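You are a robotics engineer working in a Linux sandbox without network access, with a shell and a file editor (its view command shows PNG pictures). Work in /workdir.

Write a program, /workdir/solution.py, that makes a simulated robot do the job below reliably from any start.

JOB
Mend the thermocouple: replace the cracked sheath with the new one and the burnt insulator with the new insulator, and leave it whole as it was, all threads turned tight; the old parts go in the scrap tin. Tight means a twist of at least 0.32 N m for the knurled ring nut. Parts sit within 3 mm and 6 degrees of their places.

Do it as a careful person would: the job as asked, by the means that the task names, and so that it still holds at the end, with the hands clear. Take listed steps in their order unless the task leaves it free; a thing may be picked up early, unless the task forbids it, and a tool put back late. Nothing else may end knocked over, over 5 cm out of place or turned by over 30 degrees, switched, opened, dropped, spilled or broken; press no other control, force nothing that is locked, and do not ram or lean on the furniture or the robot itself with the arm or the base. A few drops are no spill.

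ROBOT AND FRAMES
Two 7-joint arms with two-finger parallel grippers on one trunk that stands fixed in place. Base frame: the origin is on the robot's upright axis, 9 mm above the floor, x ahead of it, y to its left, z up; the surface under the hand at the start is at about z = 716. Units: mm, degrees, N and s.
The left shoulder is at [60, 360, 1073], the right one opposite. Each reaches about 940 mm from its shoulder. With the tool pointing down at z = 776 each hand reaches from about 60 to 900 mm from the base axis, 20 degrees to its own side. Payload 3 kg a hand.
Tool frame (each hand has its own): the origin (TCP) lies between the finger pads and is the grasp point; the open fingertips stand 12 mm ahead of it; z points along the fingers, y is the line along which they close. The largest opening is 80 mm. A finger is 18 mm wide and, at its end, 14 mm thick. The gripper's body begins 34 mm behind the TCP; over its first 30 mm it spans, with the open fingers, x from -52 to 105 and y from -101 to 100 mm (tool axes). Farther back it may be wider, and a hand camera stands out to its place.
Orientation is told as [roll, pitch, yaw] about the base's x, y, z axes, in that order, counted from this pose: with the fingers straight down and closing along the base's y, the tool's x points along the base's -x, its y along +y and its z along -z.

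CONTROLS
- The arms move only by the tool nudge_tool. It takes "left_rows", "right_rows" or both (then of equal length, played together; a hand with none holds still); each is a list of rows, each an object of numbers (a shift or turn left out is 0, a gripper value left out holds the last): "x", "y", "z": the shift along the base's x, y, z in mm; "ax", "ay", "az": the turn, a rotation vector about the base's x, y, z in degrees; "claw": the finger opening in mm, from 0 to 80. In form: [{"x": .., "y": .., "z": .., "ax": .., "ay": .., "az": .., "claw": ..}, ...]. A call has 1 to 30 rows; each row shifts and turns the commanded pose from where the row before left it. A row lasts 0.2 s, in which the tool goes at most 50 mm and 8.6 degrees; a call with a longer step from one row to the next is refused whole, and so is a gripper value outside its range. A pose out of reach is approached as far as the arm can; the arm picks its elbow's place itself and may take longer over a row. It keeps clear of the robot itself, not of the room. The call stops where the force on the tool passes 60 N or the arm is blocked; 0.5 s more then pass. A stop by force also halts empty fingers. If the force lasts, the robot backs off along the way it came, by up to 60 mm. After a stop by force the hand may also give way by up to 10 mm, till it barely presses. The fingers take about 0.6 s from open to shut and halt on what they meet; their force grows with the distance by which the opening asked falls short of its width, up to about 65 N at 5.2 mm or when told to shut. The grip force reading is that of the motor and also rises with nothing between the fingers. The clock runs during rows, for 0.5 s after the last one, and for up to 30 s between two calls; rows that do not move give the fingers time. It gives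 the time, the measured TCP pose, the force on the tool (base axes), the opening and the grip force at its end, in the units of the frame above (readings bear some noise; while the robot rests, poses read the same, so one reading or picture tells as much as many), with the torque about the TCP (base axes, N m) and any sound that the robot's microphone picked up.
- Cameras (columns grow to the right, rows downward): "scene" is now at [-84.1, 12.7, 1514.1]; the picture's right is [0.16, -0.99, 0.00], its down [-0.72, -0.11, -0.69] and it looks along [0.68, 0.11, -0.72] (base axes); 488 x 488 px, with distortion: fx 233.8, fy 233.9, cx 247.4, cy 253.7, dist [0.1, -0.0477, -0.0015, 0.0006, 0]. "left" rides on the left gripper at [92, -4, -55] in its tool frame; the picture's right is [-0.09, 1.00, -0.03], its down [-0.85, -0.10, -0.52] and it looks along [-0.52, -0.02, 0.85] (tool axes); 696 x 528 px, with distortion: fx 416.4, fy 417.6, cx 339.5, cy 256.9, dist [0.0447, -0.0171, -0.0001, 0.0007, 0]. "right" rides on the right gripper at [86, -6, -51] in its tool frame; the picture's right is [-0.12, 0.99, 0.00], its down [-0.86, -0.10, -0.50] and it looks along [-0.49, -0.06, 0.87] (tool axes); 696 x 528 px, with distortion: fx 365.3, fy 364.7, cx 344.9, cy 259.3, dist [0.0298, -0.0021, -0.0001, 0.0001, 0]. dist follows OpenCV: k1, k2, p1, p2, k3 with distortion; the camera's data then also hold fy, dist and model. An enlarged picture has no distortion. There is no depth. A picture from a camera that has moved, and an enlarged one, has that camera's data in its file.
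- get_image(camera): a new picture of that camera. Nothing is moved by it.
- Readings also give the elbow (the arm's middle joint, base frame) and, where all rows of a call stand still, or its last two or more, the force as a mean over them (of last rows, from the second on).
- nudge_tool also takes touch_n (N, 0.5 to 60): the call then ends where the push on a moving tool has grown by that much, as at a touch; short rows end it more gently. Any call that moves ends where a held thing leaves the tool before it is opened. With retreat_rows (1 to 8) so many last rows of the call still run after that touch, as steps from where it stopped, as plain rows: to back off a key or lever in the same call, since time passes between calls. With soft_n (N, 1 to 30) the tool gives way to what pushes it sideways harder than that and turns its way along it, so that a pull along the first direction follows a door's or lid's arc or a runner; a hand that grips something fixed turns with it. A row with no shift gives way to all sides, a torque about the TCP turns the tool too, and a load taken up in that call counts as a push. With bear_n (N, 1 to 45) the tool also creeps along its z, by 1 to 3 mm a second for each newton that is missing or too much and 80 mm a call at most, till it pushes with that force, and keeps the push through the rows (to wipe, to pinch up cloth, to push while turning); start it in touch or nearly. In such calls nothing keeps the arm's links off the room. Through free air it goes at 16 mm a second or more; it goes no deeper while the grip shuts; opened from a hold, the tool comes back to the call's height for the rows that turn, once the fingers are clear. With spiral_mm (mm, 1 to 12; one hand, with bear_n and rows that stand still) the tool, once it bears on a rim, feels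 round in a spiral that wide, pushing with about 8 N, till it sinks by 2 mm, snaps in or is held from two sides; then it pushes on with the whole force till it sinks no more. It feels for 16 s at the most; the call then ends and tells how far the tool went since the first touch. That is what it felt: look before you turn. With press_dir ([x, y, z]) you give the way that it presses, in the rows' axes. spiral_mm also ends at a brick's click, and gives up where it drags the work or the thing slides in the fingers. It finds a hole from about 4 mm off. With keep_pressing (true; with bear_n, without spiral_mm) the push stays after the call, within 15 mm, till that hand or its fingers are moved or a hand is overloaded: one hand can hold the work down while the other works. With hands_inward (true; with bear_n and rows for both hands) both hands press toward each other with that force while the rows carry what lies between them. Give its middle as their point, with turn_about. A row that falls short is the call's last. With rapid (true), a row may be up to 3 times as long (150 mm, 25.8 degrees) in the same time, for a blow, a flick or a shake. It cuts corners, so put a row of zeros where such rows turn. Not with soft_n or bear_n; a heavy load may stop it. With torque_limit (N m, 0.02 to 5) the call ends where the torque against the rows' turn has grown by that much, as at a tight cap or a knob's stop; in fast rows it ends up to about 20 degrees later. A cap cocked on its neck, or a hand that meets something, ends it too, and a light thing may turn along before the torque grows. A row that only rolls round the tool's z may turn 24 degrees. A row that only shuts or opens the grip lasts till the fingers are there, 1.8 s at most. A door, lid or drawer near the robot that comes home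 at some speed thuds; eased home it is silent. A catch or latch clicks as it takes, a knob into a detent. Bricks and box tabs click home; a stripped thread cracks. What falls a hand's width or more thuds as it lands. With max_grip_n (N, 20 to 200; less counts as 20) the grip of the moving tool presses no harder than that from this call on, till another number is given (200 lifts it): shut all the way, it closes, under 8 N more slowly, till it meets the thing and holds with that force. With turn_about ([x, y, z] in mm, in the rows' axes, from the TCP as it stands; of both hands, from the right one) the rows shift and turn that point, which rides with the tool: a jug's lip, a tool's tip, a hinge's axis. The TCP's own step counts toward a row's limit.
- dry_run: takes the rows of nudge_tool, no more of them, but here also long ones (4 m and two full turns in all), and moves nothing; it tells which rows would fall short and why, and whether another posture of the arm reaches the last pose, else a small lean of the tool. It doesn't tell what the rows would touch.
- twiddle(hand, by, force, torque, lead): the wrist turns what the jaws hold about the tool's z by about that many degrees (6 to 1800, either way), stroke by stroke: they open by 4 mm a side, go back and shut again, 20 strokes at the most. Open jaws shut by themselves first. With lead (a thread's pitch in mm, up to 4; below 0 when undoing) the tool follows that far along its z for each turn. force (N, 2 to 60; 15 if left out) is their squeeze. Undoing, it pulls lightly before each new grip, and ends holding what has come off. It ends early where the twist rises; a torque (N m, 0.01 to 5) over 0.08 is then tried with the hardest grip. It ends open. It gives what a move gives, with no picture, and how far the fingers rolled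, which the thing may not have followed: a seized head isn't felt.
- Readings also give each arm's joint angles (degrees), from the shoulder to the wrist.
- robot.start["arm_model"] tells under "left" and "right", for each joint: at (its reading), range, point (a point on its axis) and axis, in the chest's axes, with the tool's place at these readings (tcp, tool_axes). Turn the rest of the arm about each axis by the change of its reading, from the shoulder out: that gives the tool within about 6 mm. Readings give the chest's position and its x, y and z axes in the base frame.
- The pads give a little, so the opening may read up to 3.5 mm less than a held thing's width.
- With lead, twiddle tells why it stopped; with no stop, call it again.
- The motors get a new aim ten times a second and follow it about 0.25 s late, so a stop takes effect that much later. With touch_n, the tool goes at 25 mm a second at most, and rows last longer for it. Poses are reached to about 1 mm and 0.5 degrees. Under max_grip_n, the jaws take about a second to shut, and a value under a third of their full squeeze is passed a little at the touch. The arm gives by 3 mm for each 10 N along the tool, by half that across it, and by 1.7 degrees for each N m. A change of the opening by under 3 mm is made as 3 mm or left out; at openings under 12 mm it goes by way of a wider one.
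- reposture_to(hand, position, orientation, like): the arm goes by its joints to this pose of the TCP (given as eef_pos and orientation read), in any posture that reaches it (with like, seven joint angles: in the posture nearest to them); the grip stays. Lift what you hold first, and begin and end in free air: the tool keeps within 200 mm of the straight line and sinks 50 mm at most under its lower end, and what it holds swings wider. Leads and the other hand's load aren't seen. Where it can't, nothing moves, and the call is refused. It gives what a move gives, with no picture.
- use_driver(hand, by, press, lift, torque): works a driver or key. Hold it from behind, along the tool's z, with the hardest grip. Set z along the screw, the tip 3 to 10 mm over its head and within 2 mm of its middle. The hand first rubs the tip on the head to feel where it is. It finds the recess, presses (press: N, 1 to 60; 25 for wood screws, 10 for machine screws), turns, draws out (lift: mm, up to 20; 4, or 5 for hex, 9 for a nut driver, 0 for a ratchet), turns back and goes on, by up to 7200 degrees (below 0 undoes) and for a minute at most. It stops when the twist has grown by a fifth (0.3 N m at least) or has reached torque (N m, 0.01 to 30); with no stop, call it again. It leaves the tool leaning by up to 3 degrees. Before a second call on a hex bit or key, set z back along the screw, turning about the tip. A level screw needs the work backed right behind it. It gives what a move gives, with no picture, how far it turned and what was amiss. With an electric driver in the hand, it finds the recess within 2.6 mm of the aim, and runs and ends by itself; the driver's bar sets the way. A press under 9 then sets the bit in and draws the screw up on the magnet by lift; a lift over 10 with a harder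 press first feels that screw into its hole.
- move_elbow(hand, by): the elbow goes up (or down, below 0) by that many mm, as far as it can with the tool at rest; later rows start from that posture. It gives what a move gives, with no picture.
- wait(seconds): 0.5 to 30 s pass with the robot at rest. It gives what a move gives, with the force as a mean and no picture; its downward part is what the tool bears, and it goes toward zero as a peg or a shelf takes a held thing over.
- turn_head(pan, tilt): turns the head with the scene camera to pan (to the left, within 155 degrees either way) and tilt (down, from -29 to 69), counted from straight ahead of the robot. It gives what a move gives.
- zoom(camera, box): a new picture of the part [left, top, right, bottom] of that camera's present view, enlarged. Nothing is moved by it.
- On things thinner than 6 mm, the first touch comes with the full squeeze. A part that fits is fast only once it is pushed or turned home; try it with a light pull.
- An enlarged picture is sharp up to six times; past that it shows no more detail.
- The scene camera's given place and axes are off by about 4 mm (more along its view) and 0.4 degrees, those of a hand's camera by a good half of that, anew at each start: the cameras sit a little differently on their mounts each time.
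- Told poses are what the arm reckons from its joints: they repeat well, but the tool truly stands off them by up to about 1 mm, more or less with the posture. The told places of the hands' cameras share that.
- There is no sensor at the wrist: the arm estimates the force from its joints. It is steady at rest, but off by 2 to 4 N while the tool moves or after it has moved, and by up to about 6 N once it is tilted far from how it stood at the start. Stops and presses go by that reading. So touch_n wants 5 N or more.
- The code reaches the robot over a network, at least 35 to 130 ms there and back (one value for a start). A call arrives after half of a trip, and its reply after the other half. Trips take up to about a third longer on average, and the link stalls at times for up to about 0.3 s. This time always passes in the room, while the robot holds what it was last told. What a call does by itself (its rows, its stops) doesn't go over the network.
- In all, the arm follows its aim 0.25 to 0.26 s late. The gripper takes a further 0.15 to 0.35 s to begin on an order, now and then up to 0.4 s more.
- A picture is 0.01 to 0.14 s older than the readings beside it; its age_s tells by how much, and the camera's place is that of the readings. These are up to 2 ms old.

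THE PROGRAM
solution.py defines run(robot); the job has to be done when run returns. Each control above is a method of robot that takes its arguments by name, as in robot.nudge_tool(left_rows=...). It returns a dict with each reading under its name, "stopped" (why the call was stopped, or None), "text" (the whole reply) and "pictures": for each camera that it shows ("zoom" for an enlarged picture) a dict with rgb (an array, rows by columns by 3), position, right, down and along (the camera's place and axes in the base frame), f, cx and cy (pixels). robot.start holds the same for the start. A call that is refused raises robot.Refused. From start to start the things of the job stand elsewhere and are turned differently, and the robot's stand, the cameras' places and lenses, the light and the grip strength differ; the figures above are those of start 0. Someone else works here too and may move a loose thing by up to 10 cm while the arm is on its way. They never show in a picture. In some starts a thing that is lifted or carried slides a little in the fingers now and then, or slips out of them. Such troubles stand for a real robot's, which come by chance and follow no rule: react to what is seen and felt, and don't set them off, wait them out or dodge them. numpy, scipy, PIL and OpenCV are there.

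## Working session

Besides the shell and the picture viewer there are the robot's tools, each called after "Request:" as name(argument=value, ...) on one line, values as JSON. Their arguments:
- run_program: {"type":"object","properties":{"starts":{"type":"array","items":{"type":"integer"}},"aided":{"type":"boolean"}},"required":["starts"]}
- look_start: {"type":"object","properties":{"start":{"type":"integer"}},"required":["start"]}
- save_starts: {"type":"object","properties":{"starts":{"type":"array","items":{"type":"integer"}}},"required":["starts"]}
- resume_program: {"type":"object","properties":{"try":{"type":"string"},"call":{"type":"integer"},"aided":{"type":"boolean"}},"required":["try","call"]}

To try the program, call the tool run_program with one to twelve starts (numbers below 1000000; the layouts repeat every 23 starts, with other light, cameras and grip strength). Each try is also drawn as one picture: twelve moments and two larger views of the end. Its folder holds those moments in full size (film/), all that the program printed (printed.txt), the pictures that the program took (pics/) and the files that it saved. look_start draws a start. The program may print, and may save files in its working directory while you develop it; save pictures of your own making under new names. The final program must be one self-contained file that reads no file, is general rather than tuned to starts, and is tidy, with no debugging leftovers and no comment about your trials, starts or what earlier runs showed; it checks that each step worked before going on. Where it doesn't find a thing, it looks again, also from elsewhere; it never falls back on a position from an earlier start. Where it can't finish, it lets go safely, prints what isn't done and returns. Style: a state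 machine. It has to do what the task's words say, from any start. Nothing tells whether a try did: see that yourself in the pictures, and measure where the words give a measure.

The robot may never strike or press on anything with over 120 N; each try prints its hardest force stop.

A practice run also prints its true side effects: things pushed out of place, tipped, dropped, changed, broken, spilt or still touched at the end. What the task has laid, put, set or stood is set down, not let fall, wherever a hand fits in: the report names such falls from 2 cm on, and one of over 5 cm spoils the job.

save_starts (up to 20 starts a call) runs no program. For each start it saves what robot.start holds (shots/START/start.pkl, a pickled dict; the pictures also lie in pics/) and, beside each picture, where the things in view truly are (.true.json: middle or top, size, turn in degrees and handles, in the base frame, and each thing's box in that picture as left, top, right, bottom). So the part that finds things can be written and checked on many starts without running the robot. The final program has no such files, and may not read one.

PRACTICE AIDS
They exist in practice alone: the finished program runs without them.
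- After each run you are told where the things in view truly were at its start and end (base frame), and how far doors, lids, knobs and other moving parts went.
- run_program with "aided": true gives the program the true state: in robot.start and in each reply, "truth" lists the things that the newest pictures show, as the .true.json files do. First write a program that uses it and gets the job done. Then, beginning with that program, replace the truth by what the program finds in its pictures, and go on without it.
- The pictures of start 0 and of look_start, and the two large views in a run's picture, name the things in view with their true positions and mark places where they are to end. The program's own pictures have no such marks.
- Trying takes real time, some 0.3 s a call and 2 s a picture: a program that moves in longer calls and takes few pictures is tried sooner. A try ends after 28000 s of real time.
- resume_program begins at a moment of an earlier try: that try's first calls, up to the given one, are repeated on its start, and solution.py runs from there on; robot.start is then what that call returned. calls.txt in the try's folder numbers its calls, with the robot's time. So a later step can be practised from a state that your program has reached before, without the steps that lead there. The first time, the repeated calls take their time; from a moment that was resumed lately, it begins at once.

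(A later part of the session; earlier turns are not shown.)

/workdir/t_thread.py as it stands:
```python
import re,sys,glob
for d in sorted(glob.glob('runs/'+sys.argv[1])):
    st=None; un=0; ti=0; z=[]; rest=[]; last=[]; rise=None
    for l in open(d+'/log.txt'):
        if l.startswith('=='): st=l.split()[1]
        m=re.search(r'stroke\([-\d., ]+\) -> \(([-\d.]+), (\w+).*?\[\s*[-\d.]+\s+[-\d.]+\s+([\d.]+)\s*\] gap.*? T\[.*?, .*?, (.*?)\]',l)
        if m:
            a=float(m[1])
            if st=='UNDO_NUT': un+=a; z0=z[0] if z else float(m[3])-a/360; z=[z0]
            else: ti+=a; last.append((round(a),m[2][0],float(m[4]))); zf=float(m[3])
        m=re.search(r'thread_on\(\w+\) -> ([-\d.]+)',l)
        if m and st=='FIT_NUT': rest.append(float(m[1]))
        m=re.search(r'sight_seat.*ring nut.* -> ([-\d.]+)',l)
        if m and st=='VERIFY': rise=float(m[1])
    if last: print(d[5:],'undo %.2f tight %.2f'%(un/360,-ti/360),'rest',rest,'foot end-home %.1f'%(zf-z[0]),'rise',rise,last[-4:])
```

```bash
cd /workdir && ./sb 024; python t_thread.py '024*'
```

```text
--- runs/024_start108
#254 threading on the new insulator and those above it: the sound insulator has moved
#500 END DONE {'RESTACK': 1} cpu 62
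--- runs/024_start110
#271 putting the cracked sheath into the tin: the cracked sheath cannot be laid into the tin in this grip
#499 putting the ring nut back: the ring nut does not go down to its seat
#728 END DONE {'SCRAP_SHEATH': 1, 'FIT_NUT': 1} cpu 82
--- runs/024_start111
#558 END DONE {} cpu 56
--- runs/024_start112
#735 END DONE {} cpu 52
--- runs/024_start113
#598 END DONE {} cpu 59
--- runs/024_start118
#516 END DONE {} cpu 56
--- runs/024_start120
#456 checking the work: the cracked sheath is not where it was
#500 END DONE {'VERIFY': 1} cpu 73
--- runs/024_start127
#280 putting the cracked sheath into the tin: the cracked sheath is not where it was
#336 threading on the new insulator and those above it: the new insulator has moved
#624 END DONE {'SCRAP_SHEATH': 1, 'RESTACK': 1} cpu 68
--- runs/024_start141
#556 END DONE {} cpu 57
--- runs/024_start95
#262 threading on the new insulator and those above it: the new insulator has moved
#570 END DONE {'RESTACK': 1} cpu 68
024_start108 undo 5.05 tight 5.39 rest [4.12] foot end-home -2.0 rise -0.26 [(-28, 'N', 1.1), (-74, 'N', 0.87), (-9, 's', -0.22), (-3, 's', 0.79)]
024_start110 undo 5.75 tight 5.79 rest [16.94, 17.28, 18.04, 7.03] foot end-home 0.8 rise 0.0 [(-71, 'N', 0.16), (-70, 'N', 0.03), (-42, 's', 0.36), (-1, 's', 0.85)]
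024_start111 undo 6.52 tight 6.51 rest [5.03] foot end-home -1.3 rise 0.53 [(-60, 'N', 0.07), (-60, 'N', -0.07), (-7, 's', -0.36), (0, 's', -0.34)]
024_start112 undo 6.16 tight 6.28 rest [6.82] foot end-home 1.1 rise -0.38 [(-45, 'N', -0.02), (-46, 'N', 0.19), (-30, 's', -1.08), (-1, 's', 0.39)]
024_start113 undo 5.20 tight 5.71 rest [3.49] foot end-home -1.9 rise -0.3 [(-11, 's', -0.29), (-13, 's', 0.09), (-12, 's', -0.17), (-3, 's', -0.77)]
024_start118 undo 5.00 tight 4.99 rest [4.38] foot end-home -0.6 rise 0.39 [(-60, 'N', 0.09), (-60, 'N', 0.22), (-50, 's', -0.69), (-1, 's', -0.59)]
024_start120 undo 5.28 tight 5.44 rest [5.61] foot end-home -0.2 rise -0.8 [(-80, 'N', -0.41), (-79, 'N', 0.07), (-23, 's', -0.22), (-6, 's', -0.96)]
024_start127 undo 7.24 tight 7.13 rest [6.04] foot end-home -1.0 rise 0.12 [(-65, 'N', 0.2), (-65, 'N', -0.07), (-42, 's', -0.55), (-1, 's', 0.41)]
024_start141 undo 5.04 tight 5.54 rest [3.43] foot end-home -2.4 rise -0.4 [(-54, 'N', 0.68), (-53, 'N', 0.86), (-17, 's', -0.25), (0, 's', 0.14)]
024_start95 undo 5.00 tight 5.33 rest [5.71] foot end-home 0.2 rise 0.2 [(-7, 's', -0.16), (-9, 's', -0.32), (-6, 's', 0.97), (-3, 's', -0.78)]
```

View /workdir/runs/024_start110/film.png

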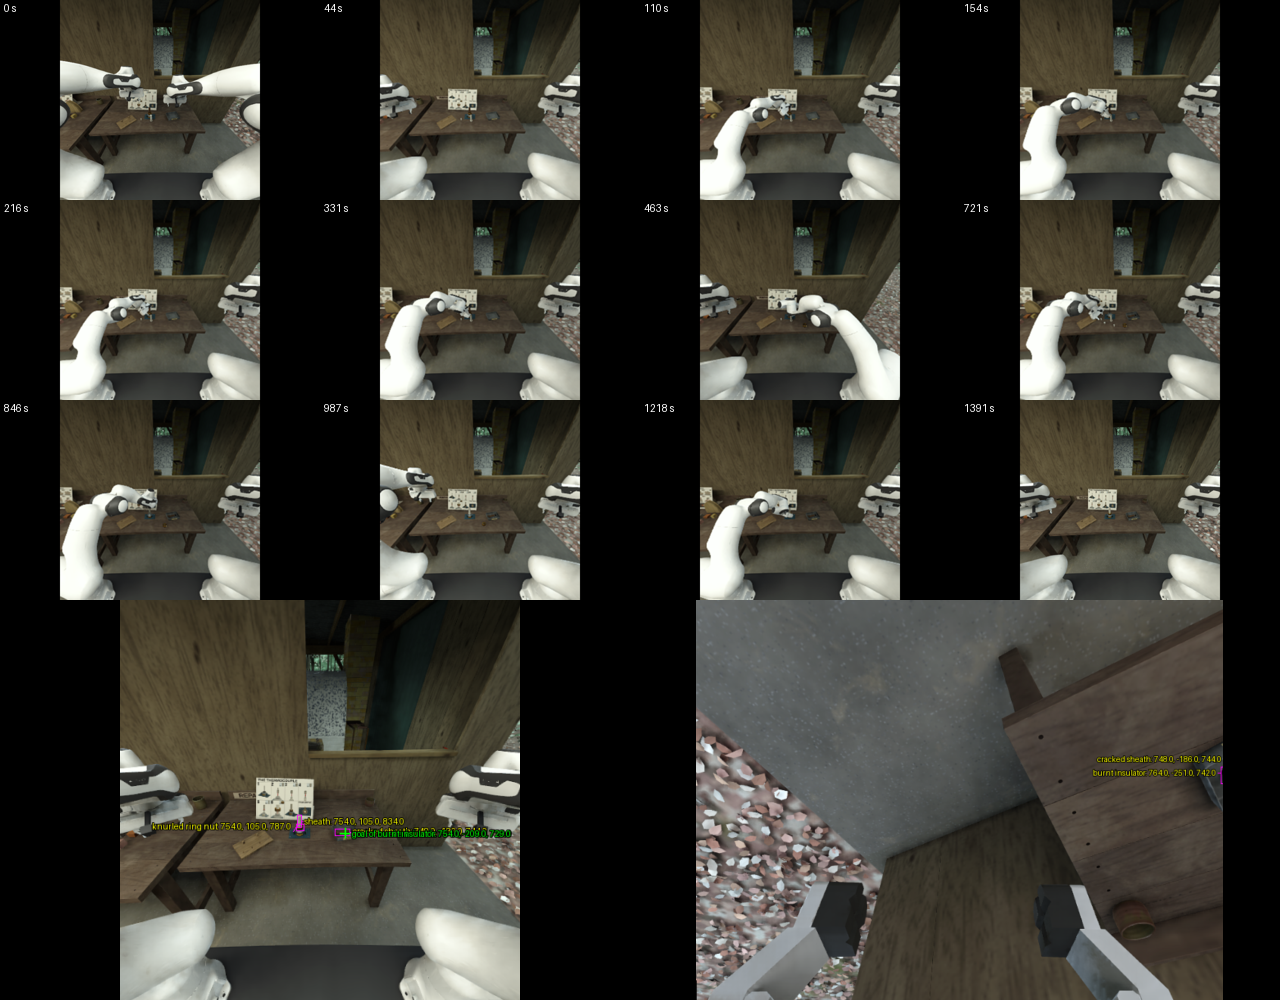

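```bash
cd /workdir && cat lg; grep -n "" runs/024_start110/log.txt | awk -F'#' '{split($2,a," "); if ((a[1]>=240 && a[1]<=320) || (a[1]>=440 && a[1]<=570)) print}' | cut -c1-290 | head -90
```

```text
#!/bin/bash
# lg run first last [width] : log lines between two call numbers
awk -v a=$2 -v b=$3 '{if(match($0,/#[0-9]+/)) n=substr($0,RSTART+1,RLENGTH-1)+0; if(n>=a&&n<=b) print}' runs/$1/log.txt | sed 's/  */ /g; s/\. / /g; s/\.\]/]/g; s/\[ /[/g; s/ m\[\]//; s/ -> None//; s/'"'"'//g; s/ tilt 0.0@0//g; s/ [0-9.]*s$//' | cut -c1-${4:-190}
68:  #242 stroke(-70.00) -> (45.01, None) [754.7 104.8 780.5] gap 45.9 F[-0.4 -2.4  1. ] T[0.1, -0.11, 0.33] err[-0.1 -0.1 -0.1] q[-1. 52. 21. 92. 68. 28. 59.] m[] 0.0s
69:  #244 comes_off() -> False [754.7 104.8 780.5] gap 45.9 F[-4.5  0.2  1. ] T[0.14, -0.08, 0.32] err[-0.1 -0.1 -0.1] q[-1. 52. 21. 92. 68. 28. 59.] m[] 0.0s
70:  #248 stroke(-70.00) -> (45.41, None) [754.5 104.7 780.7] gap 47.3 F[ 0.2 -4.1  1.5] T[0.21, -0.13, 0.19] err[-0.2 -0.1  0. ] q[-2. 52. 22. 92. 67. 28. 60.] m[] 0.0s
71:  #250 comes_off() -> False [754.5 104.7 780.7] gap 47.3 F[-3.4 -2.2  1.3] T[0.29, -0.11, 0.19] err[-0.2 -0.1  0. ] q[-2. 52. 22. 92. 67. 28. 60.] m[] 0.0s
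72:  #254 stroke(-70.00) -> (45.21, None) [754.4 104.7 780.8] gap 45.9 F[-1.8 -2.   0.8] T[0.23, -0.22, 0.19] err[-0.4  0.6 -0.1] q[-2. 52. 22. 92. 67. 28. 60.] m[] 0.0s
73:  #255 comes_off() -> True [754.4 104.7 780.8] gap 45.9 F[-1.9 -2.4 -2.2] T[0.2, -0.16, 0.22] err[-0.5  0.6 -0.4] q[-2. 52. 22. 92. 66. 28. 60.] m[] 0.0s
74:  #259 sight_load(left) -> None in tool: top [ 5.3 -0.4 -2.4] axis lean 50.0 y 0.1 m['0.78', '0.74', '0.74'] 0.2s
75:  #264 set_down(left) -> None goal B([598.  -90.  724.5] tilt 0.0@-90) dz -0.3 m['0.78', '0.74', '0.74'] 0.3s
76:== SCRAP_SHEATH #264 t=446 cpu=24
77:  #264 next_leg((32 items), None, None) -> Leg(6.6 right (72, 13, (0, 0, 0)) S(1.8 [754. 105. 868.] h-30/l72.0 q[ 45.  70.  -1.  51. -81.  68. -63.]) -> S(2.7 [ 758. -222.  742.] h-75/l-20.5 q[   7.   58.   -0.   78.   27.   50. -116.]) True)  m[] 2.3s
78:  #271 take(<cracked sheath HELD>) -> None gap 25.2 F[1.9 2.7 1.6] T[0.02, 0.23, 0.0] err[0.3 0.1 0.2] q[ 41.  70.   8.  51. -89.  71. -62.] wrist 127 m[] 0.2s
80:== RECOVER #275 t=481 cpu=27
81:  #282 sight_load(right) -> None in tool: top [12.9 -0.2 -2.7] axis lean 72.2 y 0.1 m['0.47', '0.55', '0.55'] 0.2s
82:  #287 set_down(right) -> None goal B([ 602.  -188.   724.5] tilt 0.0@90) dz 0.4 m['0.47', '0.55', '0.55'] 0.3s
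83:== SCRAP_SHEATH #302 t=525 cpu=32
84:  #302 next_leg((23 items), None, None) -> Leg(4.9 right (82, 13, (0, 0, 0)) S(0.3 [ 602. -187.  808.] h105/l82.0 q[ -3.  50.   0. 101.  70.  91.  27.]) -> S(2.3 [ 758. -221.  742.] h-75/l-10.5 q[  14.   56.   -6.   81.   22.   46. -110.]) True)  m[] 3.0s
85:  #306 sight_loose(right, <cracked sheath LOOSE>, h105/l82.0) -> None B([ 600.8 -185.9  726.1] tilt 0.0@0) m['0.68', '0.68', '10.25'] 0.4s
86:  #306 next_leg((23 items), None, None) -> Leg(4.1 right (82, 13, (0, 0, 0)) S(0.0 [ 601. -186.  809.] h120/l82.0 q[ -2.  57.  -0.  87.  59. 101.  30.]) -> S(2.4 [ 758. -221.  742.] h-75/l-10.5 q[  14.   56.   -6.   81.   22.   46. -110.]) True)  m[] 2.6s
87:  #311 take(<cracked sheath HELD>) -> None gap 25.2 F[1.7 1.8 0.6] T[0.18, -0.13, 0.2] err[-0.3 -0.  -0.5] q[ -2.  57.  -0.  87.  59. 102.  30.] wrist 51 m['0.61', '10.17'] 0.2s
88:  #317 sight_load(right) -> None in tool: top [13.4 -0.5 -1.9] axis lean 82.2 y -0.2 m['0.38', '0.60', '0.60'] 0.2s
131:  #442 sight_seat(left, <sound insulator MOUNTED>, h0/l30.0) -> 0.88  m['0.52', '10.41'] 0.4s
132:== FIT_SHEATH #442 t=823 cpu=57
133:  #442 next_leg((B([754.5 105.  785.3] tilt 0.0@0)), (18 items), None) -> Leg(1.9 left (15, 13, (0, 0, 0)) S(0.1 [681.  83. 808.] h60/l15.0 q[ 32.  43.  -6.  96. -16.  42. -80.]) -> S(1.8 [754. 105. 868.] h-30/l15.0 q[  13.   41.    8.   94.   -5.   31. -188.]) True)  m[] 0.8s
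134:  #444 sight_loose(left, <new sheath LOOSE>, h60/l15.0) -> None B([682.5  83.2 724.7] tilt 0.0@0) m['0.72', '0.72', '10.83'] 0.3s
135:  #444 next_leg((B([754.5 105.  785.3] tilt 0.0@0)), (18 items), None) -> Leg(1.9 left (15, 13, (0, 0, 0)) S(0.1 [682.  83. 808.] h60/l15.0 q[ 32.  43.  -6.  96. -16.  42. -80.]) -> S(1.9 [754. 105. 868.] h30/l15.0 q[  19.   43.    3.   88.  -21.   42. -114.]) True)  m[] 0.8s
136:  #449 take(<new sheath HELD>) -> None gap 25.5 F[-0.4 -1.8  0.9] T[0.18, -0.12, 0.04] err[-0.2 -0.1  0.2] q[ 22.  43.   5.  95. -27.  44. -74.] wrist 215 m['0.71', '10.71'] 0.2s
137:  #452 sight_load(left) -> None in tool: top [  3.2  -0.2 -12.6] axis lean 14.7 y -0.3 m['0.59', '0.58', '0.58'] 0.2s
138:  #454 sight_tip(left) -> [0.7 0.1 0. ]  m['0.50'] 0.2s
139:  #458 thread_on(left) -> 0.34 gap 25.5 F[-2.7 -2.   2.8] T[0.35, -0.18, 0.08] err[0.7 0.1 0. ] q[  14.   44.    9.   86.  -26.   44. -111.] m['0.59', '0.58', '0.58', '0.50'] 0.4s
140:  #463 sight_seat(left, <new sheath MOUNTED>, h30/l15.0) -> 1.18  m['0.63', '10.42'] 0.4s
141:== FIT_NUT #463 t=856 cpu=60
142:  #463 stroke(B([754.5 105.  775. ] tilt 0.0@0)) -> Leg(2.9 left (50, 5.5, (0.0, 0.0, 0.0)) S(0.0 [754. 105. 791.] h-115/l50.0 q[11. 70. -4. 53. 52. 81. 54.]) -> S(0.0 [754. 105. 791.] h-45/l50.0 q[ 17.  50.   6.  91. 112.  17.  47.]) True)  m[] 0.6s
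143:  #463 next_leg((B([754.5 105.  775. ] tilt 0.0@0)), (Grip(lean=50, depth=5.5, offset=(0.0, 0.0, 0.0), cost=0.0, skew=0.0, sweep=0.0)), (left)) -> Leg(2.4 left (50, 5.5, (0.0, 0.0, 0.0)) S(0.3 [598. -90. 740.] h30/l50.0 q[ 46.  57.   3.  87. -73.  54. -47.]) -> S(2.1 [754. 105. 791.] h
144:  #465 sight_loose(left, <ring nut LOOSE>, h30/l50.0) -> None B([598.8 -88.  724.5] tilt 0.0@0) m['0.67', '0.67', '10.89'] 0.4s
145:  #465 next_leg((B([754.5 105.  775. ] tilt 0.0@0)), (Grip(lean=50, depth=5.5, offset=(0.0, 0.0, 0.0), cost=0.0, skew=0.0, sweep=0.0)), (left)) -> Leg(2.0 left (50, 5.5, (0.0, 0.0, 0.0)) S(0.1 [599. -88. 741.] h30/l50.0 q[ 46.  56.   3.  87. -73.  54. -47.]) -> S(1.9 [754. 105. 791.] h
146:  #469 take(<ring nut HELD>) -> None gap 45.9 F[-0.9 -1.7  2.9] T[-0.08, 0.31, 0.06] err[ 0.6  0.2 -0.3] q[ 50.  56.  -1.  87. -70.  52. -48.] wrist 88 m['0.74', '10.94'] 0.2s
147:  #473 sight_load(left) -> None in tool: top [ 4.1  1.6 -4. ] axis lean 50.5 y -0.1 m['0.28', '0.32', '0.32'] 0.2s
148:  #475 sight_tip(left) -> [ 1.3 -1.6  0. ]  m['0.83'] 0.1s
149:  #480 thread_on(left) -> 16.94 gap 45.6 F[-5.3 -3.6  1.7] T[0.24, -0.05, 0.26] err[-0.9 -1.7  0. ] q[  7.  49.  18.  91. 109.  11.  43.] m['0.28', '0.32', '0.32', '0.83'] 0.5s
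150:  #483 sight_load(left) -> None in tool: top [ 3.7  1.1 -4.6] axis lean 50.5 y -0.1 m['0.38', '0.34', '0.34'] 0.2s
151:  #485 sight_tip(left) -> [1.8 0.9 0. ]  m['0.83'] 0.1s
152:  #490 thread_on(left) -> 17.28 gap 45.6 F[-5.6 -2.6  2. ] T[0.23, -0.09, 0.31] err[-1.2 -1.6  0. ] q[  7.  49.  18.  91. 108.  10.  44.] m['0.38', '0.34', '0.34', '0.83'] 0.4s
153:  #493 sight_load(left) -> None in tool: top [ 3.5  1.  -4.9] axis lean 50.5 y -0.1 m['0.31', '0.33', '0.33'] 0.2s
154:  #495 sight_tip(left) -> [1.9 0.7 0. ]  m['0.82'] 0.1s
155:  #499 thread_on(left) -> 18.04 gap 45.6 F[-6.4 -4.5  1.1] T[0.38, -0.37, 0.29] err[-1.7 -1.2  0. ] q[  6.  50.  19.  91. 108.  10.  44.] m['0.31', '0.33', '0.33', '0.82'] 0.4s
157:== RECOVER #500 t=928 cpu=63
158:  #507 sight_load(left) -> None in tool: top [ 3.9 -0.3 -4.3] axis lean 50.5 y -0.1 m['0.27', '0.29', '0.29'] 0.2s
159:  #510 set_down(left) -> RAISED goal B([618.  -80.  724.5] tilt 0.0@76) dz -8.7 m['0.27', '0.29', '0.29'] 0.3s
160:  #518 sight_seat(left, <ring nut MOUNTED>, h-180/l-15.0) -> inf  m['0.15'] 0.4s
161:  #521 sight_seat(left, <ring nut MOUNTED>, h-110/l-15.0) -> inf  m['0.12'] 0.4s
162:  #543 sight_loose(right, <ring nut LOOSE>, h-180/l-15.0) -> None B([618.4 -79.4 723.7] tilt 0.0@0) m['0.70', '0.70', '10.87'] 0.4s
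163:== FIT_NUT #543 t=1016 cpu=74
164:  #543 stroke(B([754.5 105.  775. ] tilt 0.0@0)) -> Leg(2.9 left (50, 5.5, (0.0, 0.0, 0.0)) S(0.0 [754. 105. 791.] h-115/l50.0 q[11. 70. -4. 53. 52. 81. 54.]) -> S(0.0 [754. 105. 791.] h-45/l50.0 q[ 17.  50.   6.  91. 112.  17.  47.]) True)  m[] 0.6s
165:  #543 next_leg((B([754.5 105.  775. ] tilt 0.0@0)), (Grip(lean=50, depth=5.5, offset=(0.0, 0.0, 0.0), cost=0.0, skew=0.0, sweep=0.0)), (left)) -> Leg(3.0 left (50, 5.5, (0.0, 0.0, 0.0)) S(0.3 [618. -79. 740.] h15/l50.0 q[ 43.  54.   1.  92. -88.  42. -47.]) -> S(2.1 [754. 105. 791.] h
166:  #549 sight_loose(left, <ring nut LOOSE>, h15/l50.0) -> None B([619.  -78.7 724.5] tilt 0.0@0) m['0.67', '0.67', '10.87'] 0.5s
167:  #549 next_leg((B([754.5 105.  775. ] tilt 0.0@0)), (Grip(lean=50, depth=5.5, offset=(0.0, 0.0, 0.0), cost=0.0, skew=0.0, sweep=0.0)), (left)) -> Leg(2.0 left (50, 5.5, (0.0, 0.0, 0.0)) S(0.1 [619. -79. 741.] h15/l50.0 q[ 43.  54.   1.  92. -88.  42. -47.]) -> S(1.9 [754. 105. 791.] h
168:  #553 take(<ring nut HELD>) -> None gap 45.9 F[-0.3 -1.1  2. ] T[0.14, 0.12, 0.01] err[ 0.2 -0.6  0.4] q[ 31.  55.  16.  92. -97.  50. -48.] wrist 90 m['0.74', '10.94'] 0.2s
169:  #558 sight_load(left) -> None in tool: top [ 4.6 -0.2  0.6] axis lean 49.0 y 0.1 m['0.78', '0.65', '0.78'] 0.2s
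170:  #560 sight_tip(left) -> [1.7 0.7 0. ]  m['0.83'] 0.1s
171:  #565 thread_on(left) -> 7.03 gap 45.9 F[ 1.  -0.7 -0.7] T[0.05, -0.01, 0.24] err[ 0.9 -0.8  0. ] q[  9.  49.  15.  92. 107.  12.  47.] m['0.78', '0.65', '0.78', '0.83'] 0.5s
172:== TIGHTEN #565 t=1066 cpu=76
173:  #566 stroke(-115.00, 8.00) -> (-70.03, None) [754.9 104.3 781.5] gap 45.9 F[-4.6 -6.7  2.4] T[0.42, -0.37, 0.15] err[-1.4 -1.7  0. ] q[ 6. 69.  5. 54. 43. 79. 57.] m[] 0.0s
```

```bash
cd /workdir && grep -n "" runs/024_start120/log.txt | awk -F'#' '{split($2,a," "); if ((a[1]>=425)) print}' | cut -c1-290; grep -n "cracked" runs/024_start120/log.txt | cut -c1-250;  echo; grep -n "" runs/024_start127/log.txt | awk -F'#' '{split($2,a," "); if ((a[1]>=240 && a[1]<=310)) print}' | cut -c1-290
```

```text
137:  #429 stroke(-65.00, 2.00) -> (-5.67, stopped in row 6 (left hand): the torque grew by the amount asked; the commanded pose is n) [739.1 353.6 785.7] gap 45.4 F[ 2.3 -0.3  0.7] T[-0.23, 0.36, -0.96] err[0. 0. 0.] q[-21.  43.  21. 106.  95.  22.  42.] m[] 0.0s
138:== VERIFY #431 t=912 cpu=52
139:  #434 sight_seat(left, <ring nut MOUNTED>, h-180/l-15.0) -> -0.67  m['0.51', '10.69'] 0.4s
140:  #456 sight_loose(left, <cracked sheath LOST>, h-180/l30.0, 45) -> RAISED B([723.6   2.4 757.3] tilt 92.5@104) m['0.13', '0.11', '0.29', '0.29'] 1.3s
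142:== RECOVER #456 t=968 cpu=58
143:  #478 sight_loose(left, <cracked sheath SCRAPPED>, h-180/l-15.0) -> None B([721.3   1.2 757.1] tilt 92.5@103) m['0.31', '0.20', '0.50', '10.84'] 0.5s
144:== VERIFY #478 t=1019 cpu=68
145:  #480 sight_seat(left, <ring nut MOUNTED>, h-180/l-15.0) -> -0.80  m['0.51', '10.70'] 0.4s
146:  #498 sight_loose(left, <cracked sheath SCRAPPED>, h-180/l30.0, 45) -> None B([723.7   1.2 757.5] tilt 92.5@104) m['0.51', '0.51', '0.51'] 0.4s
147:  #500 sight_loose(left, <burnt insulator SCRAPPED>, h-180/l30.0, 45) -> None B([676.  109.8 740.4] tilt 0.0@0) m['0.73', '0.73', '10.88'] 0.3s
42:  #147 take(<cracked sheath HELD>) -> None gap 24.3 F[-0.3 -4.8 -1.6] T[0.35, -0.62, 0.35] err[ 0.4  0.1 -0.2] q[  30.   40.  -19.  117. -131.   67.   -9.] wrist 67 m[] 0.1s
45:  #161 sight_loose(left, <cracked sheath SCRAPPED>, h-180/l30.0, 45) -> None B([723.6   1.3 757.3] tilt 92.5@104) m['0.52', '0.52', '0.52'] 0.3s
140:  #456 sight_loose(left, <cracked sheath LOST>, h-180/l30.0, 45) -> RAISED B([723.6   2.4 757.3] tilt 92.5@104) m['0.13', '0.11', '0.29', '0.29'] 1.3s
141:Setback while checking the work: the cracked sheath is not where it was
143:  #478 sight_loose(left, <cracked sheath SCRAPPED>, h-180/l-15.0) -> None B([721.3   1.2 757.1] tilt 92.5@103) m['0.31', '0.20', '0.50', '10.84'] 0.5s
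146:  #498 sight_loose(left, <cracked sheath SCRAPPED>, h-180/l30.0, 45) -> None B([723.7   1.2 757.5] tilt 92.5@104) m['0.51', '0.51', '0.51'] 0.4s

62:  #240 comes_off() -> False [763.2 -86.7 785. ] gap 44.3 F[-0.4  1.4  0.2] T[-0.1, 0.02, 0.07] err[-0.2  0.7 -0.1] q[ 6. 68.  8. 56. 44. 73. 60.] m[] 0.0s
63:  #245 stroke(110.00) -> (65.21, None) [763.1 -86.7 785.2] gap 44.8 F[0.5 0.3 0.5] T[-0.28, -0.09, -0.01] err[-0.1 -0.  -0. ] q[ 8. 68.  5. 55. 47. 75. 59.] m[] 0.0s
64:  #247 comes_off() -> False [763.1 -86.7 785.2] gap 44.8 F[1.4 1.3 0.4] T[-0.28, -0.08, -0.03] err[-0.1 -0.   0. ] q[ 8. 68.  5. 55. 47. 75. 59.] m[] 0.0s
65:  #251 stroke(110.00) -> (65.11, None) [763.3 -86.7 785.4] gap 44.9 F[-1.6 -0.3  0.8] T[-0.1, -0.25, -0.01] err[ 0.1  0.4 -0.5] q[ 7. 68.  6. 56. 46. 74. 59.] m[] 0.0s
66:  #252 comes_off() -> True [763.3 -86.7 785.4] gap 44.9 F[-2.1 -0.2 -1. ] T[0.06, -0.28, -0.1] err[ 0.   0.2 -0.3] q[ 7. 67.  6. 57. 46. 74. 59.] m[] 0.0s
67:  #255 sight_load(right) -> None in tool: top [ 4.8  1.1 -3.6] axis lean 50.2 y 0.1 m['0.81', '0.78', '0.78'] 0.2s
68:  #260 set_down(right) -> None goal B([626.   84.  730.3] tilt 0.0@76) dz -0.7 m['0.81', '0.78', '0.78'] 0.3s
69:== SCRAP_SHEATH #260 t=487 cpu=21
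70:  #260 next_leg((30 items), None, None) -> Leg(6.4 right (92, 13, (0, 0, 0)) S(2.2 [763. -86. 866.] h90/l92.0 q[ 2. 63.  6. 73. 91. 85. 44.]) -> S(2.4 [ 794. -352.  747.] h105/l-0.5 q[-3. 59.  5. 75. -6. 46. 79.]) True)  m[] 2.8s
71:  #264 take(<cracked sheath HELD>) -> None gap 23.2 F[-2.3  2.5  1.2] T[-0.14, 0.14, 0.08] err[-0.1 -0.3 -0.2] q[-7. 65. 19. 73. 80. 78. 44.] wrist 35 m[] 0.1s
72:  #269 sight_load(right) -> None in tool: top [13.6  1.1  1.7] axis lean 92.3 y 0.1 m['0.53', '0.52', '0.52'] 0.2s
73:  #274 set_down(right) -> None goal B([ 817.2 -427.4  750.7] tilt 92.5@105) dz -0.7 m['0.53', '0.52', '0.52'] 0.3s
74:  #280 sight_loose(right, <cracked sheath LOST>, h-180/l30.0, 45) -> RAISED B([ 817.7 -428.   749. ] tilt 92.5@105) m['0.28', '0.17', '0.28', '0.28'] 1.3s
76:== RECOVER #280 t=532 cpu=26
77:  #285 sight_seat(right, <cracked sheath MOUNTED>, h-180/l-15.0) -> inf  m['0.08'] 0.4s
78:  #287 sight_seat(right, <cracked sheath MOUNTED>, h110/l-15.0) -> inf  m['0.10'] 0.4s
79:  #308 sight_loose(right, <cracked sheath SCRAPPED>, h-180/l-15.0) -> None B([ 812.2 -429.9  750.9] tilt 92.5@105) m['0.37', '0.60', '0.60', '10.85'] 0.9s
80:== SCRAP_SHEATH #308 t=599 cpu=37
81:== READ_STACK #308 t=599 cpu=37
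```

```bash
cd /workdir && cat off.py | head -80; cat dev/keep.py; cat show.py
```

```text
"""Offline access to recorded tries."""
import pickle, glob, importlib, subprocess, sys, os, time
import numpy as np, cv2
src=''.join(open(f).read() for f in sorted(glob.glob('/workdir/src/*.py')))
open('/tmp/sol_off_%d.py'%os.getpid(),'w').write(src)
exec(compile(src,'/tmp/sol_off_%d.py'%os.getpid(),'exec'))
np.set_printoptions(precision=2,suppress=True,linewidth=200)
def records(d,decode=True):
    f=open(d+'/rec.pkl','rb')
    while True:
        try: n,k,r=pickle.load(f)
        except EOFError: return
        if isinstance(r,dict) and decode:
            for p in r.get('pictures',{}).values(): p['rgb']=cv2.imdecode(p['rgb'],1)[...,::-1]
        yield n,k,r
class Fake: pass
def load(d):
    """hands, views (with .truth, .call), truth"""
    H=None; V=[]; T={}; call=-1
    for n,k,r in records(d):
        if not isinstance(r,dict): continue
        call+=1
        if H is None:
            R=Fake(); R.start=r; H={s:Hand(R,s) for s in SIDES}
        for t in r.get('truth') or []:
            if 'centre' in t: T[t['name']]=t
        for s in SIDES:
            if s+'_eef_pos' in r: H[s].reply=r
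        if n in('get_image','zoom') and k['camera']!='scene':
            v=View(r['pictures']['zoom' if n=='zoom' else k['camera']],H[k['camera']].camera); v.truth=dict(T); v.call=call; v.kind=n; V.append(v)
    return H,V,T
def ds(i): return load('/workdir/runs/%s_start%d'%('014' if i<12 else '015',i))
def mont(ims,cols,out='v/t.jpg',sc=1,labels=None,flip=True):
    o=[]
    for k,im in enumerate(ims):
        if im.ndim==2: im=np.dstack([im]*3)
        im=np.ascontiguousarray(im[::-1,::-1,::-1] if flip else im[...,::-1])
        if sc!=1: im=cv2.resize(im,None,fx=sc,fy=sc,interpolation=cv2.INTER_AREA)
        if labels: cv2.putText(im,str(labels[k]),(3,14),0,0.5,(0,255,255),1)
        o.append(im)
    H=max(i.shape[0] for i in o);W=max(i.shape[1] for i in o);rows=(len(o)+cols-1)//cols
    m=np.zeros((rows*H,cols*W,3),np.uint8)
    for k,i in enumerate(o): m[k//cols*H:k//cols*H+i.shape[0],k%cols*W:k%cols*W+i.shape[1]]=i
    cv2.imwrite(out,m)
def draw(v,bodies,k=1,gain=1.0,col=(255,0,0)):
    im=np.clip(v.rgb*gain,0,255).astype(np.uint8)
    im=(im*(0.6+0.4*v.open[...,None])).astype(np.uint8)
    if k!=1: im=cv2.resize(im,None,fx=k,fy=k,interpolation=cv2.INTER_CUBIC)
    for b in bodies:
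        if b is None: continue
        px,ac=b.outline(v)
        for p in px:
            if abs(p).max()<3000: cv2.circle(im,tuple(int(x) for x in np.round(((p+.5)*k-.5)*16)),14,col,-1,cv2.LINE_AA,4)
    return im
def crop(v,bodies,at,half,size=380):
    p=v.project(at); h=half*v.pixels_per_mm(at); k=size/(2*h)
    im=draw(v,bodies,k); return cv2.getRectSubPix(im,(size,size),tuple(float(x) for x in (p+.5)*k-.5))
def unpack(p):
    if not p: return None
    sh=[]
    for prof,at in p[0]:
        known=[s for s in (NUT,SHEATH,INSULATOR,HEAD,WIRE) if abs(s.radius-prof[:,0].max())<1 and abs(np.ptp(s.profile[:,1])-np.ptp(prof[:,1]))<2][0]
        up=prof[:,1].min()-known.profile[:,1].min()
        sh.append(known if abs(up)<2 else raised(known,up))
    return Body(tuple(sh),*p[1:])
def sights(pat,name=None):
    """entries of sights.pkl with .view (last view of the call), bodies unpacked"""
    for d in sorted(glob.glob('/workdir/runs/'+pat)):
        if not os.path.exists(d+'/sights.pkl'): continue
        f=open(d+'/sights.pkl','rb'); E=[]
        while True:
            try: e=pickle.load(f)
            except EOFError: break
            if name in(None,e['name']): E.append(e)
        H=None;c=-1;T={}
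        for n,k,r in records(d,False):
            if not isinstance(r,dict): continue
            c+=1
            if H is None:
                for cam,p in r['pictures'].items(): p['rgb']=cv2.imdecode(p['rgb'],1)

def _keep(robot, f):
    import pickle
    def pack(b): return b and ([(s.profile, s.at) for s in b.shapes], b.foot, b.axes, b.size)
    for name in [n for n in vars(Worker) if n.startswith('sight_')]:
        def w(self, hand, *a, _f=getattr(Worker, name), _n=name, **k):
            load = lambda: pack(hand.load and hand.load_at(AT_ORIGIN))
            e = dict(name=_n, side=hand.side, slip=hand.camera.slip, before=load(), first=robot.n, head=pack(self.bench.thermocouple()))
            part = next((p for p in a if isinstance(p, Part)), None); e['part0'] = part and pack(part.body); r = None
            try:
                r = _f(self, hand, *a, **k); return r
            finally:
                e.update(call=robot.n, after=load(), part1=part and pack(part.body), result=r if isinstance(r, (float, np.ndarray)) else None); pickle.dump(e, f); f.flush()
        setattr(Worker, name, w)
    def nl(self, goals, *a, _f=Planner.next_leg):
        b = self.bench; names = {id(v): k for k, v in globals().items() if isinstance(v, (Turned, Block))}
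        P = lambda x: x and (names[id(x.shapes[0])], x.foot, x.axes, x.size)
        pickle.dump(dict(name='plan', call=-1, at=robot.n, things=[P(x) for x in (b.head, b.plate, b.board, b.tin)], top=np.packbits(b.top), backdrop=cv2.imencode('.png', (b.backdrop / 2).astype(np.uint8))[1],
                         parts=[(p.name, names[id(p.shape)], p.where.name, P(p.body), p.seat) for p in b.parts], part=b.parts.index(self.part), goals=[P(g) for g in goals],
                         hands=[({k: v for k, v in h.reply.items() if k != 'pictures'}, h.is_parked, h.camera.slip) for h in self.hands]), f); f.flush()
        return _f(self, goals, *a)
    Planner.next_leg = nl
"""show.py run first last : calls with readings; pictures -> v/t.jpg"""
from off import *
d='runs/'+sys.argv[1]; a,b=int(sys.argv[2]),int(sys.argv[3]); names=sys.argv[4].split(',') if len(sys.argv)>4 else []
ims=[];lab=[];c=-1
for n,k,r in records(d):
    if not isinstance(r,dict): print('refused',n,r); continue
    c+=1
    if not a<=c<=b: continue
    s='%d %s '%(c,n)
    side=None
    for sd in SIDES:
        if sd+'_rows' in k:
            side=sd; rows=k[sd+'_rows']
            s+='%s %d rows sum %s claw %s %s'%(sd[0],len(rows),np.round([sum(x.get(q,0) for x in rows) for q in('x','y','z','ax','ay','az')],1),[x['claw'] for x in rows if 'claw' in x],{q:v for q,v in k.items() if 'rows' not in q})
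    if side: s+='\n     t%.0f %s %s F%s T%s gap %.1f %s'%(r['time_s'],r[side+'_eef_pos'],r[side+'_orientation'],r[side+'_wrist_force'],r[side+'_ft_torque'],r[side+'_finger_gap'],(r['stopped'] or '')[:70])
    else: s+=str(k)
    for q in r:
        if 'sound' in q or 'heard' in q: s+=' SOUND %s'%r[q]
    for t in r.get('truth') or []:
        if any(x in t['name'] for x in names) and r.get('pictures'): s+='\n        %s %s %s'%(t['name'],t.get('centre'),t.get('size'))
    print(s)
    for p in r.get('pictures',{}).values(): ims.append(np.clip(p['rgb']*1.3,0,255).astype(np.uint8)); lab.append(c)
if ims: mont(ims,min(len(ims),3 if len(ims)!=4 else 2),sc=0.8 if len(ims)<5 else 0.6,labels=lab)
```

```bash
cd /workdir && sed -n 80,140p off.py; ./py show.py 024_start110 465 511 | cut -c1-200 | head -120
```

```text
                for cam,p in r['pictures'].items(): p['rgb']=cv2.imdecode(p['rgb'],1)
                R=Fake(); R.start=r; H={s:Hand(R,s) for s in SIDES}
            for s in SIDES:
                if s+'_eef_pos' in r: H[s].reply=r
            if n=='zoom':
                for e in E:
                    if e['call']==c:
                        p=dict(r['pictures']['zoom']); p['rgb']=cv2.imdecode(p['rgb'],1)[...,::-1]
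                        h=H[e['side']]; h.camera.slip=e['slip']; o=Fake(); o.__dict__.update(e); o.view=View(p,h.camera); o.truth=r.get('truth') or []; o.run=d.split('/')[-1].replace('_start','/')
                        for q in('before','after','head','part0','part1'): setattr(o,q,unpack(e[q]))
                        for q in('before','after'):
                            if getattr(o,q): setattr(o,q,getattr(o,q).carried(AT_ORIGIN,h.pose()))
                        yield o
def true_at(o,p,within=30):
    t=[np.array(t['centre']) for t in o.truth if 'centre' in t]
    t=min(t,key=lambda x:np.linalg.norm(x-p),default=p+1e3)
    return t if np.linalg.norm(t-p)<within else p*np.nan
def plans(run):
    """(call, planner, goals) for each recorded next_leg"""
    d='/workdir/runs/'+run; f=open(d+'/sights.pkl','rb'); R=Fake(); R.start=next(records(d))[2]
    U=lambda p,extra=(): p and Body((globals()[p[0]],*extra),*p[1:])
    while True:
        try: e=pickle.load(f)
        except EOFError: return
        if e['name']!='plan': continue
        b=Bench(U(e['things'][0]),np.unpackbits(e['top']).reshape(CHART.shape[:2])>0,None); b.backdrop=cv2.imdecode(e['backdrop'],0)*2.
        b.plate,b.board,b.tin=U(e['things'][1]),U(e['things'][2],PEGS),U(e['things'][3])
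        b.parts=[Part(n,globals()[s],white,Where[w],U(p),seat) for n,s,w,p,seat in e['parts']]
        H=[Hand(R,s) for s in SIDES]
        for h,(r,pk,slip) in zip(H,e['hands']): h.reply,h.is_parked,h.camera.slip=r,pk,slip; h.aim=h.pose()
        yield e['at'],Planner(b,H,b.parts[e['part']]),[U(g) for g in e['goals']]
465 zoom {'camera': 'left', 'box': [223, 136, 450, 308]}
466 nudge_tool l 9 rows sum [ 79.8  40.7 -62.2   0.    0.    0. ] claw [] {}
     t864 [596.9, -89.3, 772.7] [-0.1, 50.5, -150.2] F[-0.6, -1.8, 1.2] T[0.26, 0.1, 0.05] gap 59.5 
467 zoom {'camera': 'left', 'box': [191, 314, 443, 506]}
468 nudge_tool l 7 rows sum [  0.    0.  -30.5   0.    0.    0. ] claw [] {'touch_n': 8}
     t866 [597.3, -89.4, 743.4] [-0.1, 50.5, -150.2] F[-2.2, 1.3, 1.5] T[-0.1, 0.15, -0.15] gap 59.5 
469 nudge_tool l 1 rows sum [0 0 0 0 0 0] claw [0.0] {}
     t868 [597.1, -89.2, 742.5] [-0.1, 50.5, -150.2] F[-0.9, -1.7, 2.9] T[-0.08, 0.31, 0.06] gap 45.9 
470 nudge_tool l 2 rows sum [ 0.  0. 10.  0.  0.  0.] claw [] {'touch_n': 45}
     t869 [597.0, -89.7, 753.7] [-0.1, 50.4, -150.2] F[0.4, 0.0, 1.8] T[-0.07, 0.29, -0.13] gap 46.9 
471 nudge_tool l 30 rows sum [ 52.1  34.2 174.2 -78.7  18.4 138.3] claw [] {}
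     t876 [649.2, -55.0, 927.5] [-16.9, -2.5, -0.9] F[-3.5, -1.5, 0.1] T[0.23, -0.36, 0.13] gap 45.6 
472 nudge_tool l 24 rows sum [104.  162.1  -1.2 -56.3  38.3 115.4] claw [] {}
     t881 [752.9, 106.6, 925.8] [-0.3, 50.2, 134.4] F[-3.2, -0.7, -3.5] T[0.05, -0.34, 0.32] gap 45.6 
473 zoom {'camera': 'left', 'box': [123, 241, 501, 528]}
474 nudge_tool l 2 rows sum [  1.1   1.1 -17.2  -0.2  -0.2   0. ] claw [] {}
     t882 [754.3, 108.0, 909.0] [-0.4, 50.6, 134.7] F[-3.3, -1.9, -2.2] T[0.09, -0.25, 0.29] gap 45.6 
475 zoom {'camera': 'left', 'box': [195, 313, 453, 509]}
476 nudge_tool l 2 rows sum [  0.7  -1.6 -18.4   0.    0.    0. ] claw [] {}
     t884 [754.4, 105.8, 890.5] [-0.4, 50.6, 134.7] F[-1.9, 0.2, -0.5] T[0.06, -0.13, 0.11] gap 45.6 
477 nudge_tool l 2 rows sum [0.6 0.6 0.1 0.  0.  0. ] claw [] {}
     t885 [755.5, 106.8, 890.0] [-0.4, 50.6, 134.7] F[-1.3, -0.4, -1.0] T[0.03, -0.18, 0.08] gap 45.6 
478 nudge_tool l 16 rows sum [  0.    0.  -75.1   0.    0.    0. ] claw [] {'touch_n': 10}
     t888 [755.1, 106.3, 815.1] [-0.4, 50.6, 134.7] F[-1.3, -0.7, -1.6] T[0.15, -0.15, 0.14] gap 45.6 
479 nudge_tool l 5 rows sum [-1.3  1.  -8.   0.   0.   0. ] claw [] {'touch_n': 10}
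     t890 [753.3, 105.9, 810.1] [-0.3, 50.7, 134.7] F[-4.9, -3.5, 0.9] T[0.24, -0.08, 0.26] gap 45.6 stopped in row 5 (left hand): the force on the tool changed by as much
480 nudge_tool l 11 rows sum [  0.   0. -21.   0.   0.   0.] claw [] {'touch_n': 7}
     t892 [753.3, 105.9, 810.1] [-0.3, 50.7, 134.7] F[-5.3, -3.6, 1.7] T[0.24, -0.05, 0.26] gap 45.6 stopped in row 4 (left hand): the force on the tool changed by as much
481 nudge_tool l 20 rows sum [ 0.   0.  95.5  0.   0.   0. ] claw [] {'touch_n': 45}
     t896 [754.8, 107.4, 905.5] [-0.4, 50.6, 134.7] F[-1.6, 0.6, -1.2] T[-0.06, -0.13, -0.03] gap 45.6 
482 nudge_tool l 6 rows sum [-1.6 -0.8 20.2  0.2  0.2  0. ] claw [] {}
     t898 [753.0, 106.7, 925.6] [-0.4, 50.6, 134.7] F[-2.8, 0.1, -0.8] T[0.2, -0.11, 0.2] gap 45.6 
483 zoom {'camera': 'left', 'box': [130, 242, 508, 528]}
484 nudge_tool l 2 rows sum [  1.2   0.1 -17.1   0.1   0.1   0. ] claw [] {}
     t899 [754.0, 106.4, 908.7] [-0.4, 50.6, 134.7] F[-2.1, -0.2, -0.7] T[0.23, -0.08, 0.14] gap 45.6 
485 zoom {'camera': 'left', 'box': [190, 316, 449, 513]}
486 nudge_tool l 2 rows sum [  2.    1.3 -18.2   0.    0.    0. ] claw [] {}
     t901 [755.9, 108.1, 889.8] [-0.3, 49.9, 134.7] F[-2.1, -1.6, 0.3] T[0.22, 0.04, 0.22] gap 45.6 
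487 nudge_tool l 2 rows sum [ 0.1 -0.4  0.8  0.   0.   0. ] claw [] {}
     t902 [756.0, 107.7, 890.8] [-0.4, 50.0, 134.7] F[-3.0, -1.7, 0.0] T[0.26, -0.05, 0.25] gap 45.6 
488 nudge_tool l 16 rows sum [  0.   0. -76.   0.   0.   0.] claw [] {'touch_n': 10}
     t906 [756.1, 107.1, 815.1] [-0.3, 49.9, 134.7] F[-1.3, -1.7, 1.0] T[0.28, 0.1, 0.25] gap 45.6 
489 nudge_tool l 5 rows sum [-2.1 -0.9 -8.   0.   0.   0. ] claw [] {'touch_n': 10}
     t907 [753.7, 105.5, 810.4] [-0.5, 50.0, 134.5] F[-5.6, -2.5, 1.4] T[0.21, -0.1, 0.33] gap 45.6 stopped in row 5 (left hand): the force on the tool changed by as much
490 nudge_tool l 11 rows sum [  0.    0.  -20.8   0.    0.    0. ] claw [] {'touch_n': 7}
     t908 [753.7, 105.5, 810.4] [-0.5, 50.0, 134.5] F[-5.6, -2.6, 2.0] T[0.23, -0.09, 0.31] gap 45.6 stopped in row 3 (left hand): the force on the tool changed by as much
491 nudge_tool l 20 rows sum [ 0.   0.  95.1  0.   0.   0. ] claw [] {'touch_n': 45}
     t913 [755.1, 107.1, 905.5] [-0.4, 49.9, 134.7] F[-0.7, -1.9, 0.0] T[0.18, -0.06, 0.11] gap 45.6 
492 nudge_tool l 6 rows sum [-2.3 -0.2 20.3  0.1  0.5  0. ] claw [] {}
     t915 [752.7, 106.3, 925.5] [0.1, 49.7, 135.1] F[-2.4, -0.2, -1.6] T[0.04, -0.29, 0.11] gap 45.6 
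493 zoom {'camera': 'left', 'box': [128, 241, 506, 528]}
494 nudge_tool l 2 rows sum [  1.7   0.2 -17.   -0.6  -0.6   0. ] claw [] {}
     t916 [754.3, 106.6, 908.9] [0.1, 50.4, 135.1] F[-3.0, -2.8, -1.8] T[0.22, -0.21, 0.38] gap 45.6 
495 zoom {'camera': 'left', 'box': [190, 316, 450, 513]}
496 nudge_tool l 2 rows sum [  2.    0.6 -18.4   0.    0.    0. ] claw [] {}
     t917 [756.0, 107.3, 890.4] [0.1, 50.4, 135.1] F[-1.5, 1.7, -0.8] T[-0.06, -0.02, 0.06] gap 45.6 
497 nudge_tool l 16 rows sum [  0.   0. -75.   0.   0.   0.] claw [] {'touch_n': 10}
     t921 [756.1, 107.0, 815.1] [0.2, 50.4, 135.1] F[-2.3, 0.0, 0.8] T[0.07, -0.03, 0.19] gap 45.6 
498 nudge_tool l 5 rows sum [-2.  -0.6 -8.   0.   0.   0. ] claw [] {'touch_n': 10}
     t923 [753.6, 105.6, 811.1] [-0.2, 50.3, 134.9] F[-6.5, -4.4, 0.9] T[0.39, -0.37, 0.3] gap 45.6 stopped in row 5 (left hand): the force on the tool changed by as much
499 nudge_tool l 11 rows sum [  0.    0.  -21.5   0.    0.    0. ] claw [] {'touch_n': 7}
     t924 [753.6, 105.6, 811.1] [-0.1, 50.3, 134.9] F[-6.4, -4.5, 1.1] T[0.38, -0.37, 0.29] gap 45.6 stopped in row 3 (left hand): the force on the tool changed by as much
500 nudge_tool l 19 rows sum [ 0.   0.  94.4  0.   0.   0. ] claw [] {'touch_n': 45}
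     t928 [755.0, 107.1, 904.9] [0.2, 50.3, 135.1] F[-2.3, -0.1, -0.6] T[0.16, -0.21, 0.08] gap 45.6 
501 nudge_tool l 1 rows sum [0 0 0 0 0 0] claw [] {}
     t929 [755.2, 107.3, 905.1] [0.2, 50.4, 135.1] F[-2.4, -0.1, -0.4] T[0.16, -0.2, 0.09] gap 45.6 
502 nudge_tool l 1 rows sum [0 0 0 0 0 0] claw [0.0] {}
     t930 [755.2, 107.3, 905.1] [0.1, 50.4, 135.1] F[-2.4, -0.1, -0.4] T[0.16, -0.21, 0.09] gap 45.6 
503 nudge_tool l 1 rows sum [0.  0.  0.4 0.  0.  0. ] claw [] {'touch_n': 45}
     t931 [755.3, 107.4, 905.6] [0.2, 50.4, 135.2] F[-2.2, -0.3, -0.7] T[0.18, -0.21, 0.09] gap 45.6 
504 nudge_tool l 1 rows sum [0 0 0 0 0 0] claw [0.0] {}
     t932 [755.2, 107.3, 905.9] [0.2, 50.4, 135.1] F[-2.9, -0.4, -0.9] T[0.18, -0.26, 0.14] gap 45.6 
505 nudge_tool l 16 rows sum [-137.9 -184.7 -117.6    0.     0.2  -29.9] claw [] {}
     t936 [617.4, -77.4, 787.3] [0.2, 50.1, 105.4] F[-4.1, -1.4, -1.6] T[0.05, -0.34, 0.41] gap 45.6 
506 move_elbow {'hand': 'left', 'by': 120}
507 zoom {'camera': 'left', 'box': [127, 241, 506, 528]}
508 nudge_tool l 2 rows sum [  0.   -0.3 -10.5  -0.4  -0.1   0. ] claw [] {}
     t938 [617.2, -77.8, 777.9] [-0.4, 50.7, 104.9] F[-2.3, -0.1, 1.3] T[0.23, -0.14, 0.41] gap 45.6 
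509 nudge_tool l 6 rows sum [  0.   0. -27.   0.   0.   0.] claw [] {'touch_n': 8}
     t940 [617.2, -78.1, 754.7] [-0.3, 50.9, 105.0] F[-5.4, -1.5, 6.2] T[0.22, -0.1, 0.43] gap 45.6 
510 nudge_tool l 2 rows sum [0.  0.  3.8 0.  0.  0. ] claw [] {}
     t941 [617.4, -77.3, 754.6] [-0.3, 50.7, 105.0] F[-3.0, -2.8, -0.2] T[0.17, -0.27, 0.36] gap 45.6 
511 nudge_tool l 1 rows sum [0 0 0 0 0 0] claw [0.0] {}
     t942 [617.4, -77.5, 754.6] [-0.4, 50.7, 104.9] F[-2.8, -2.9, -0.5] T[0.18, -0.28, 0.36] gap 45.6 
```

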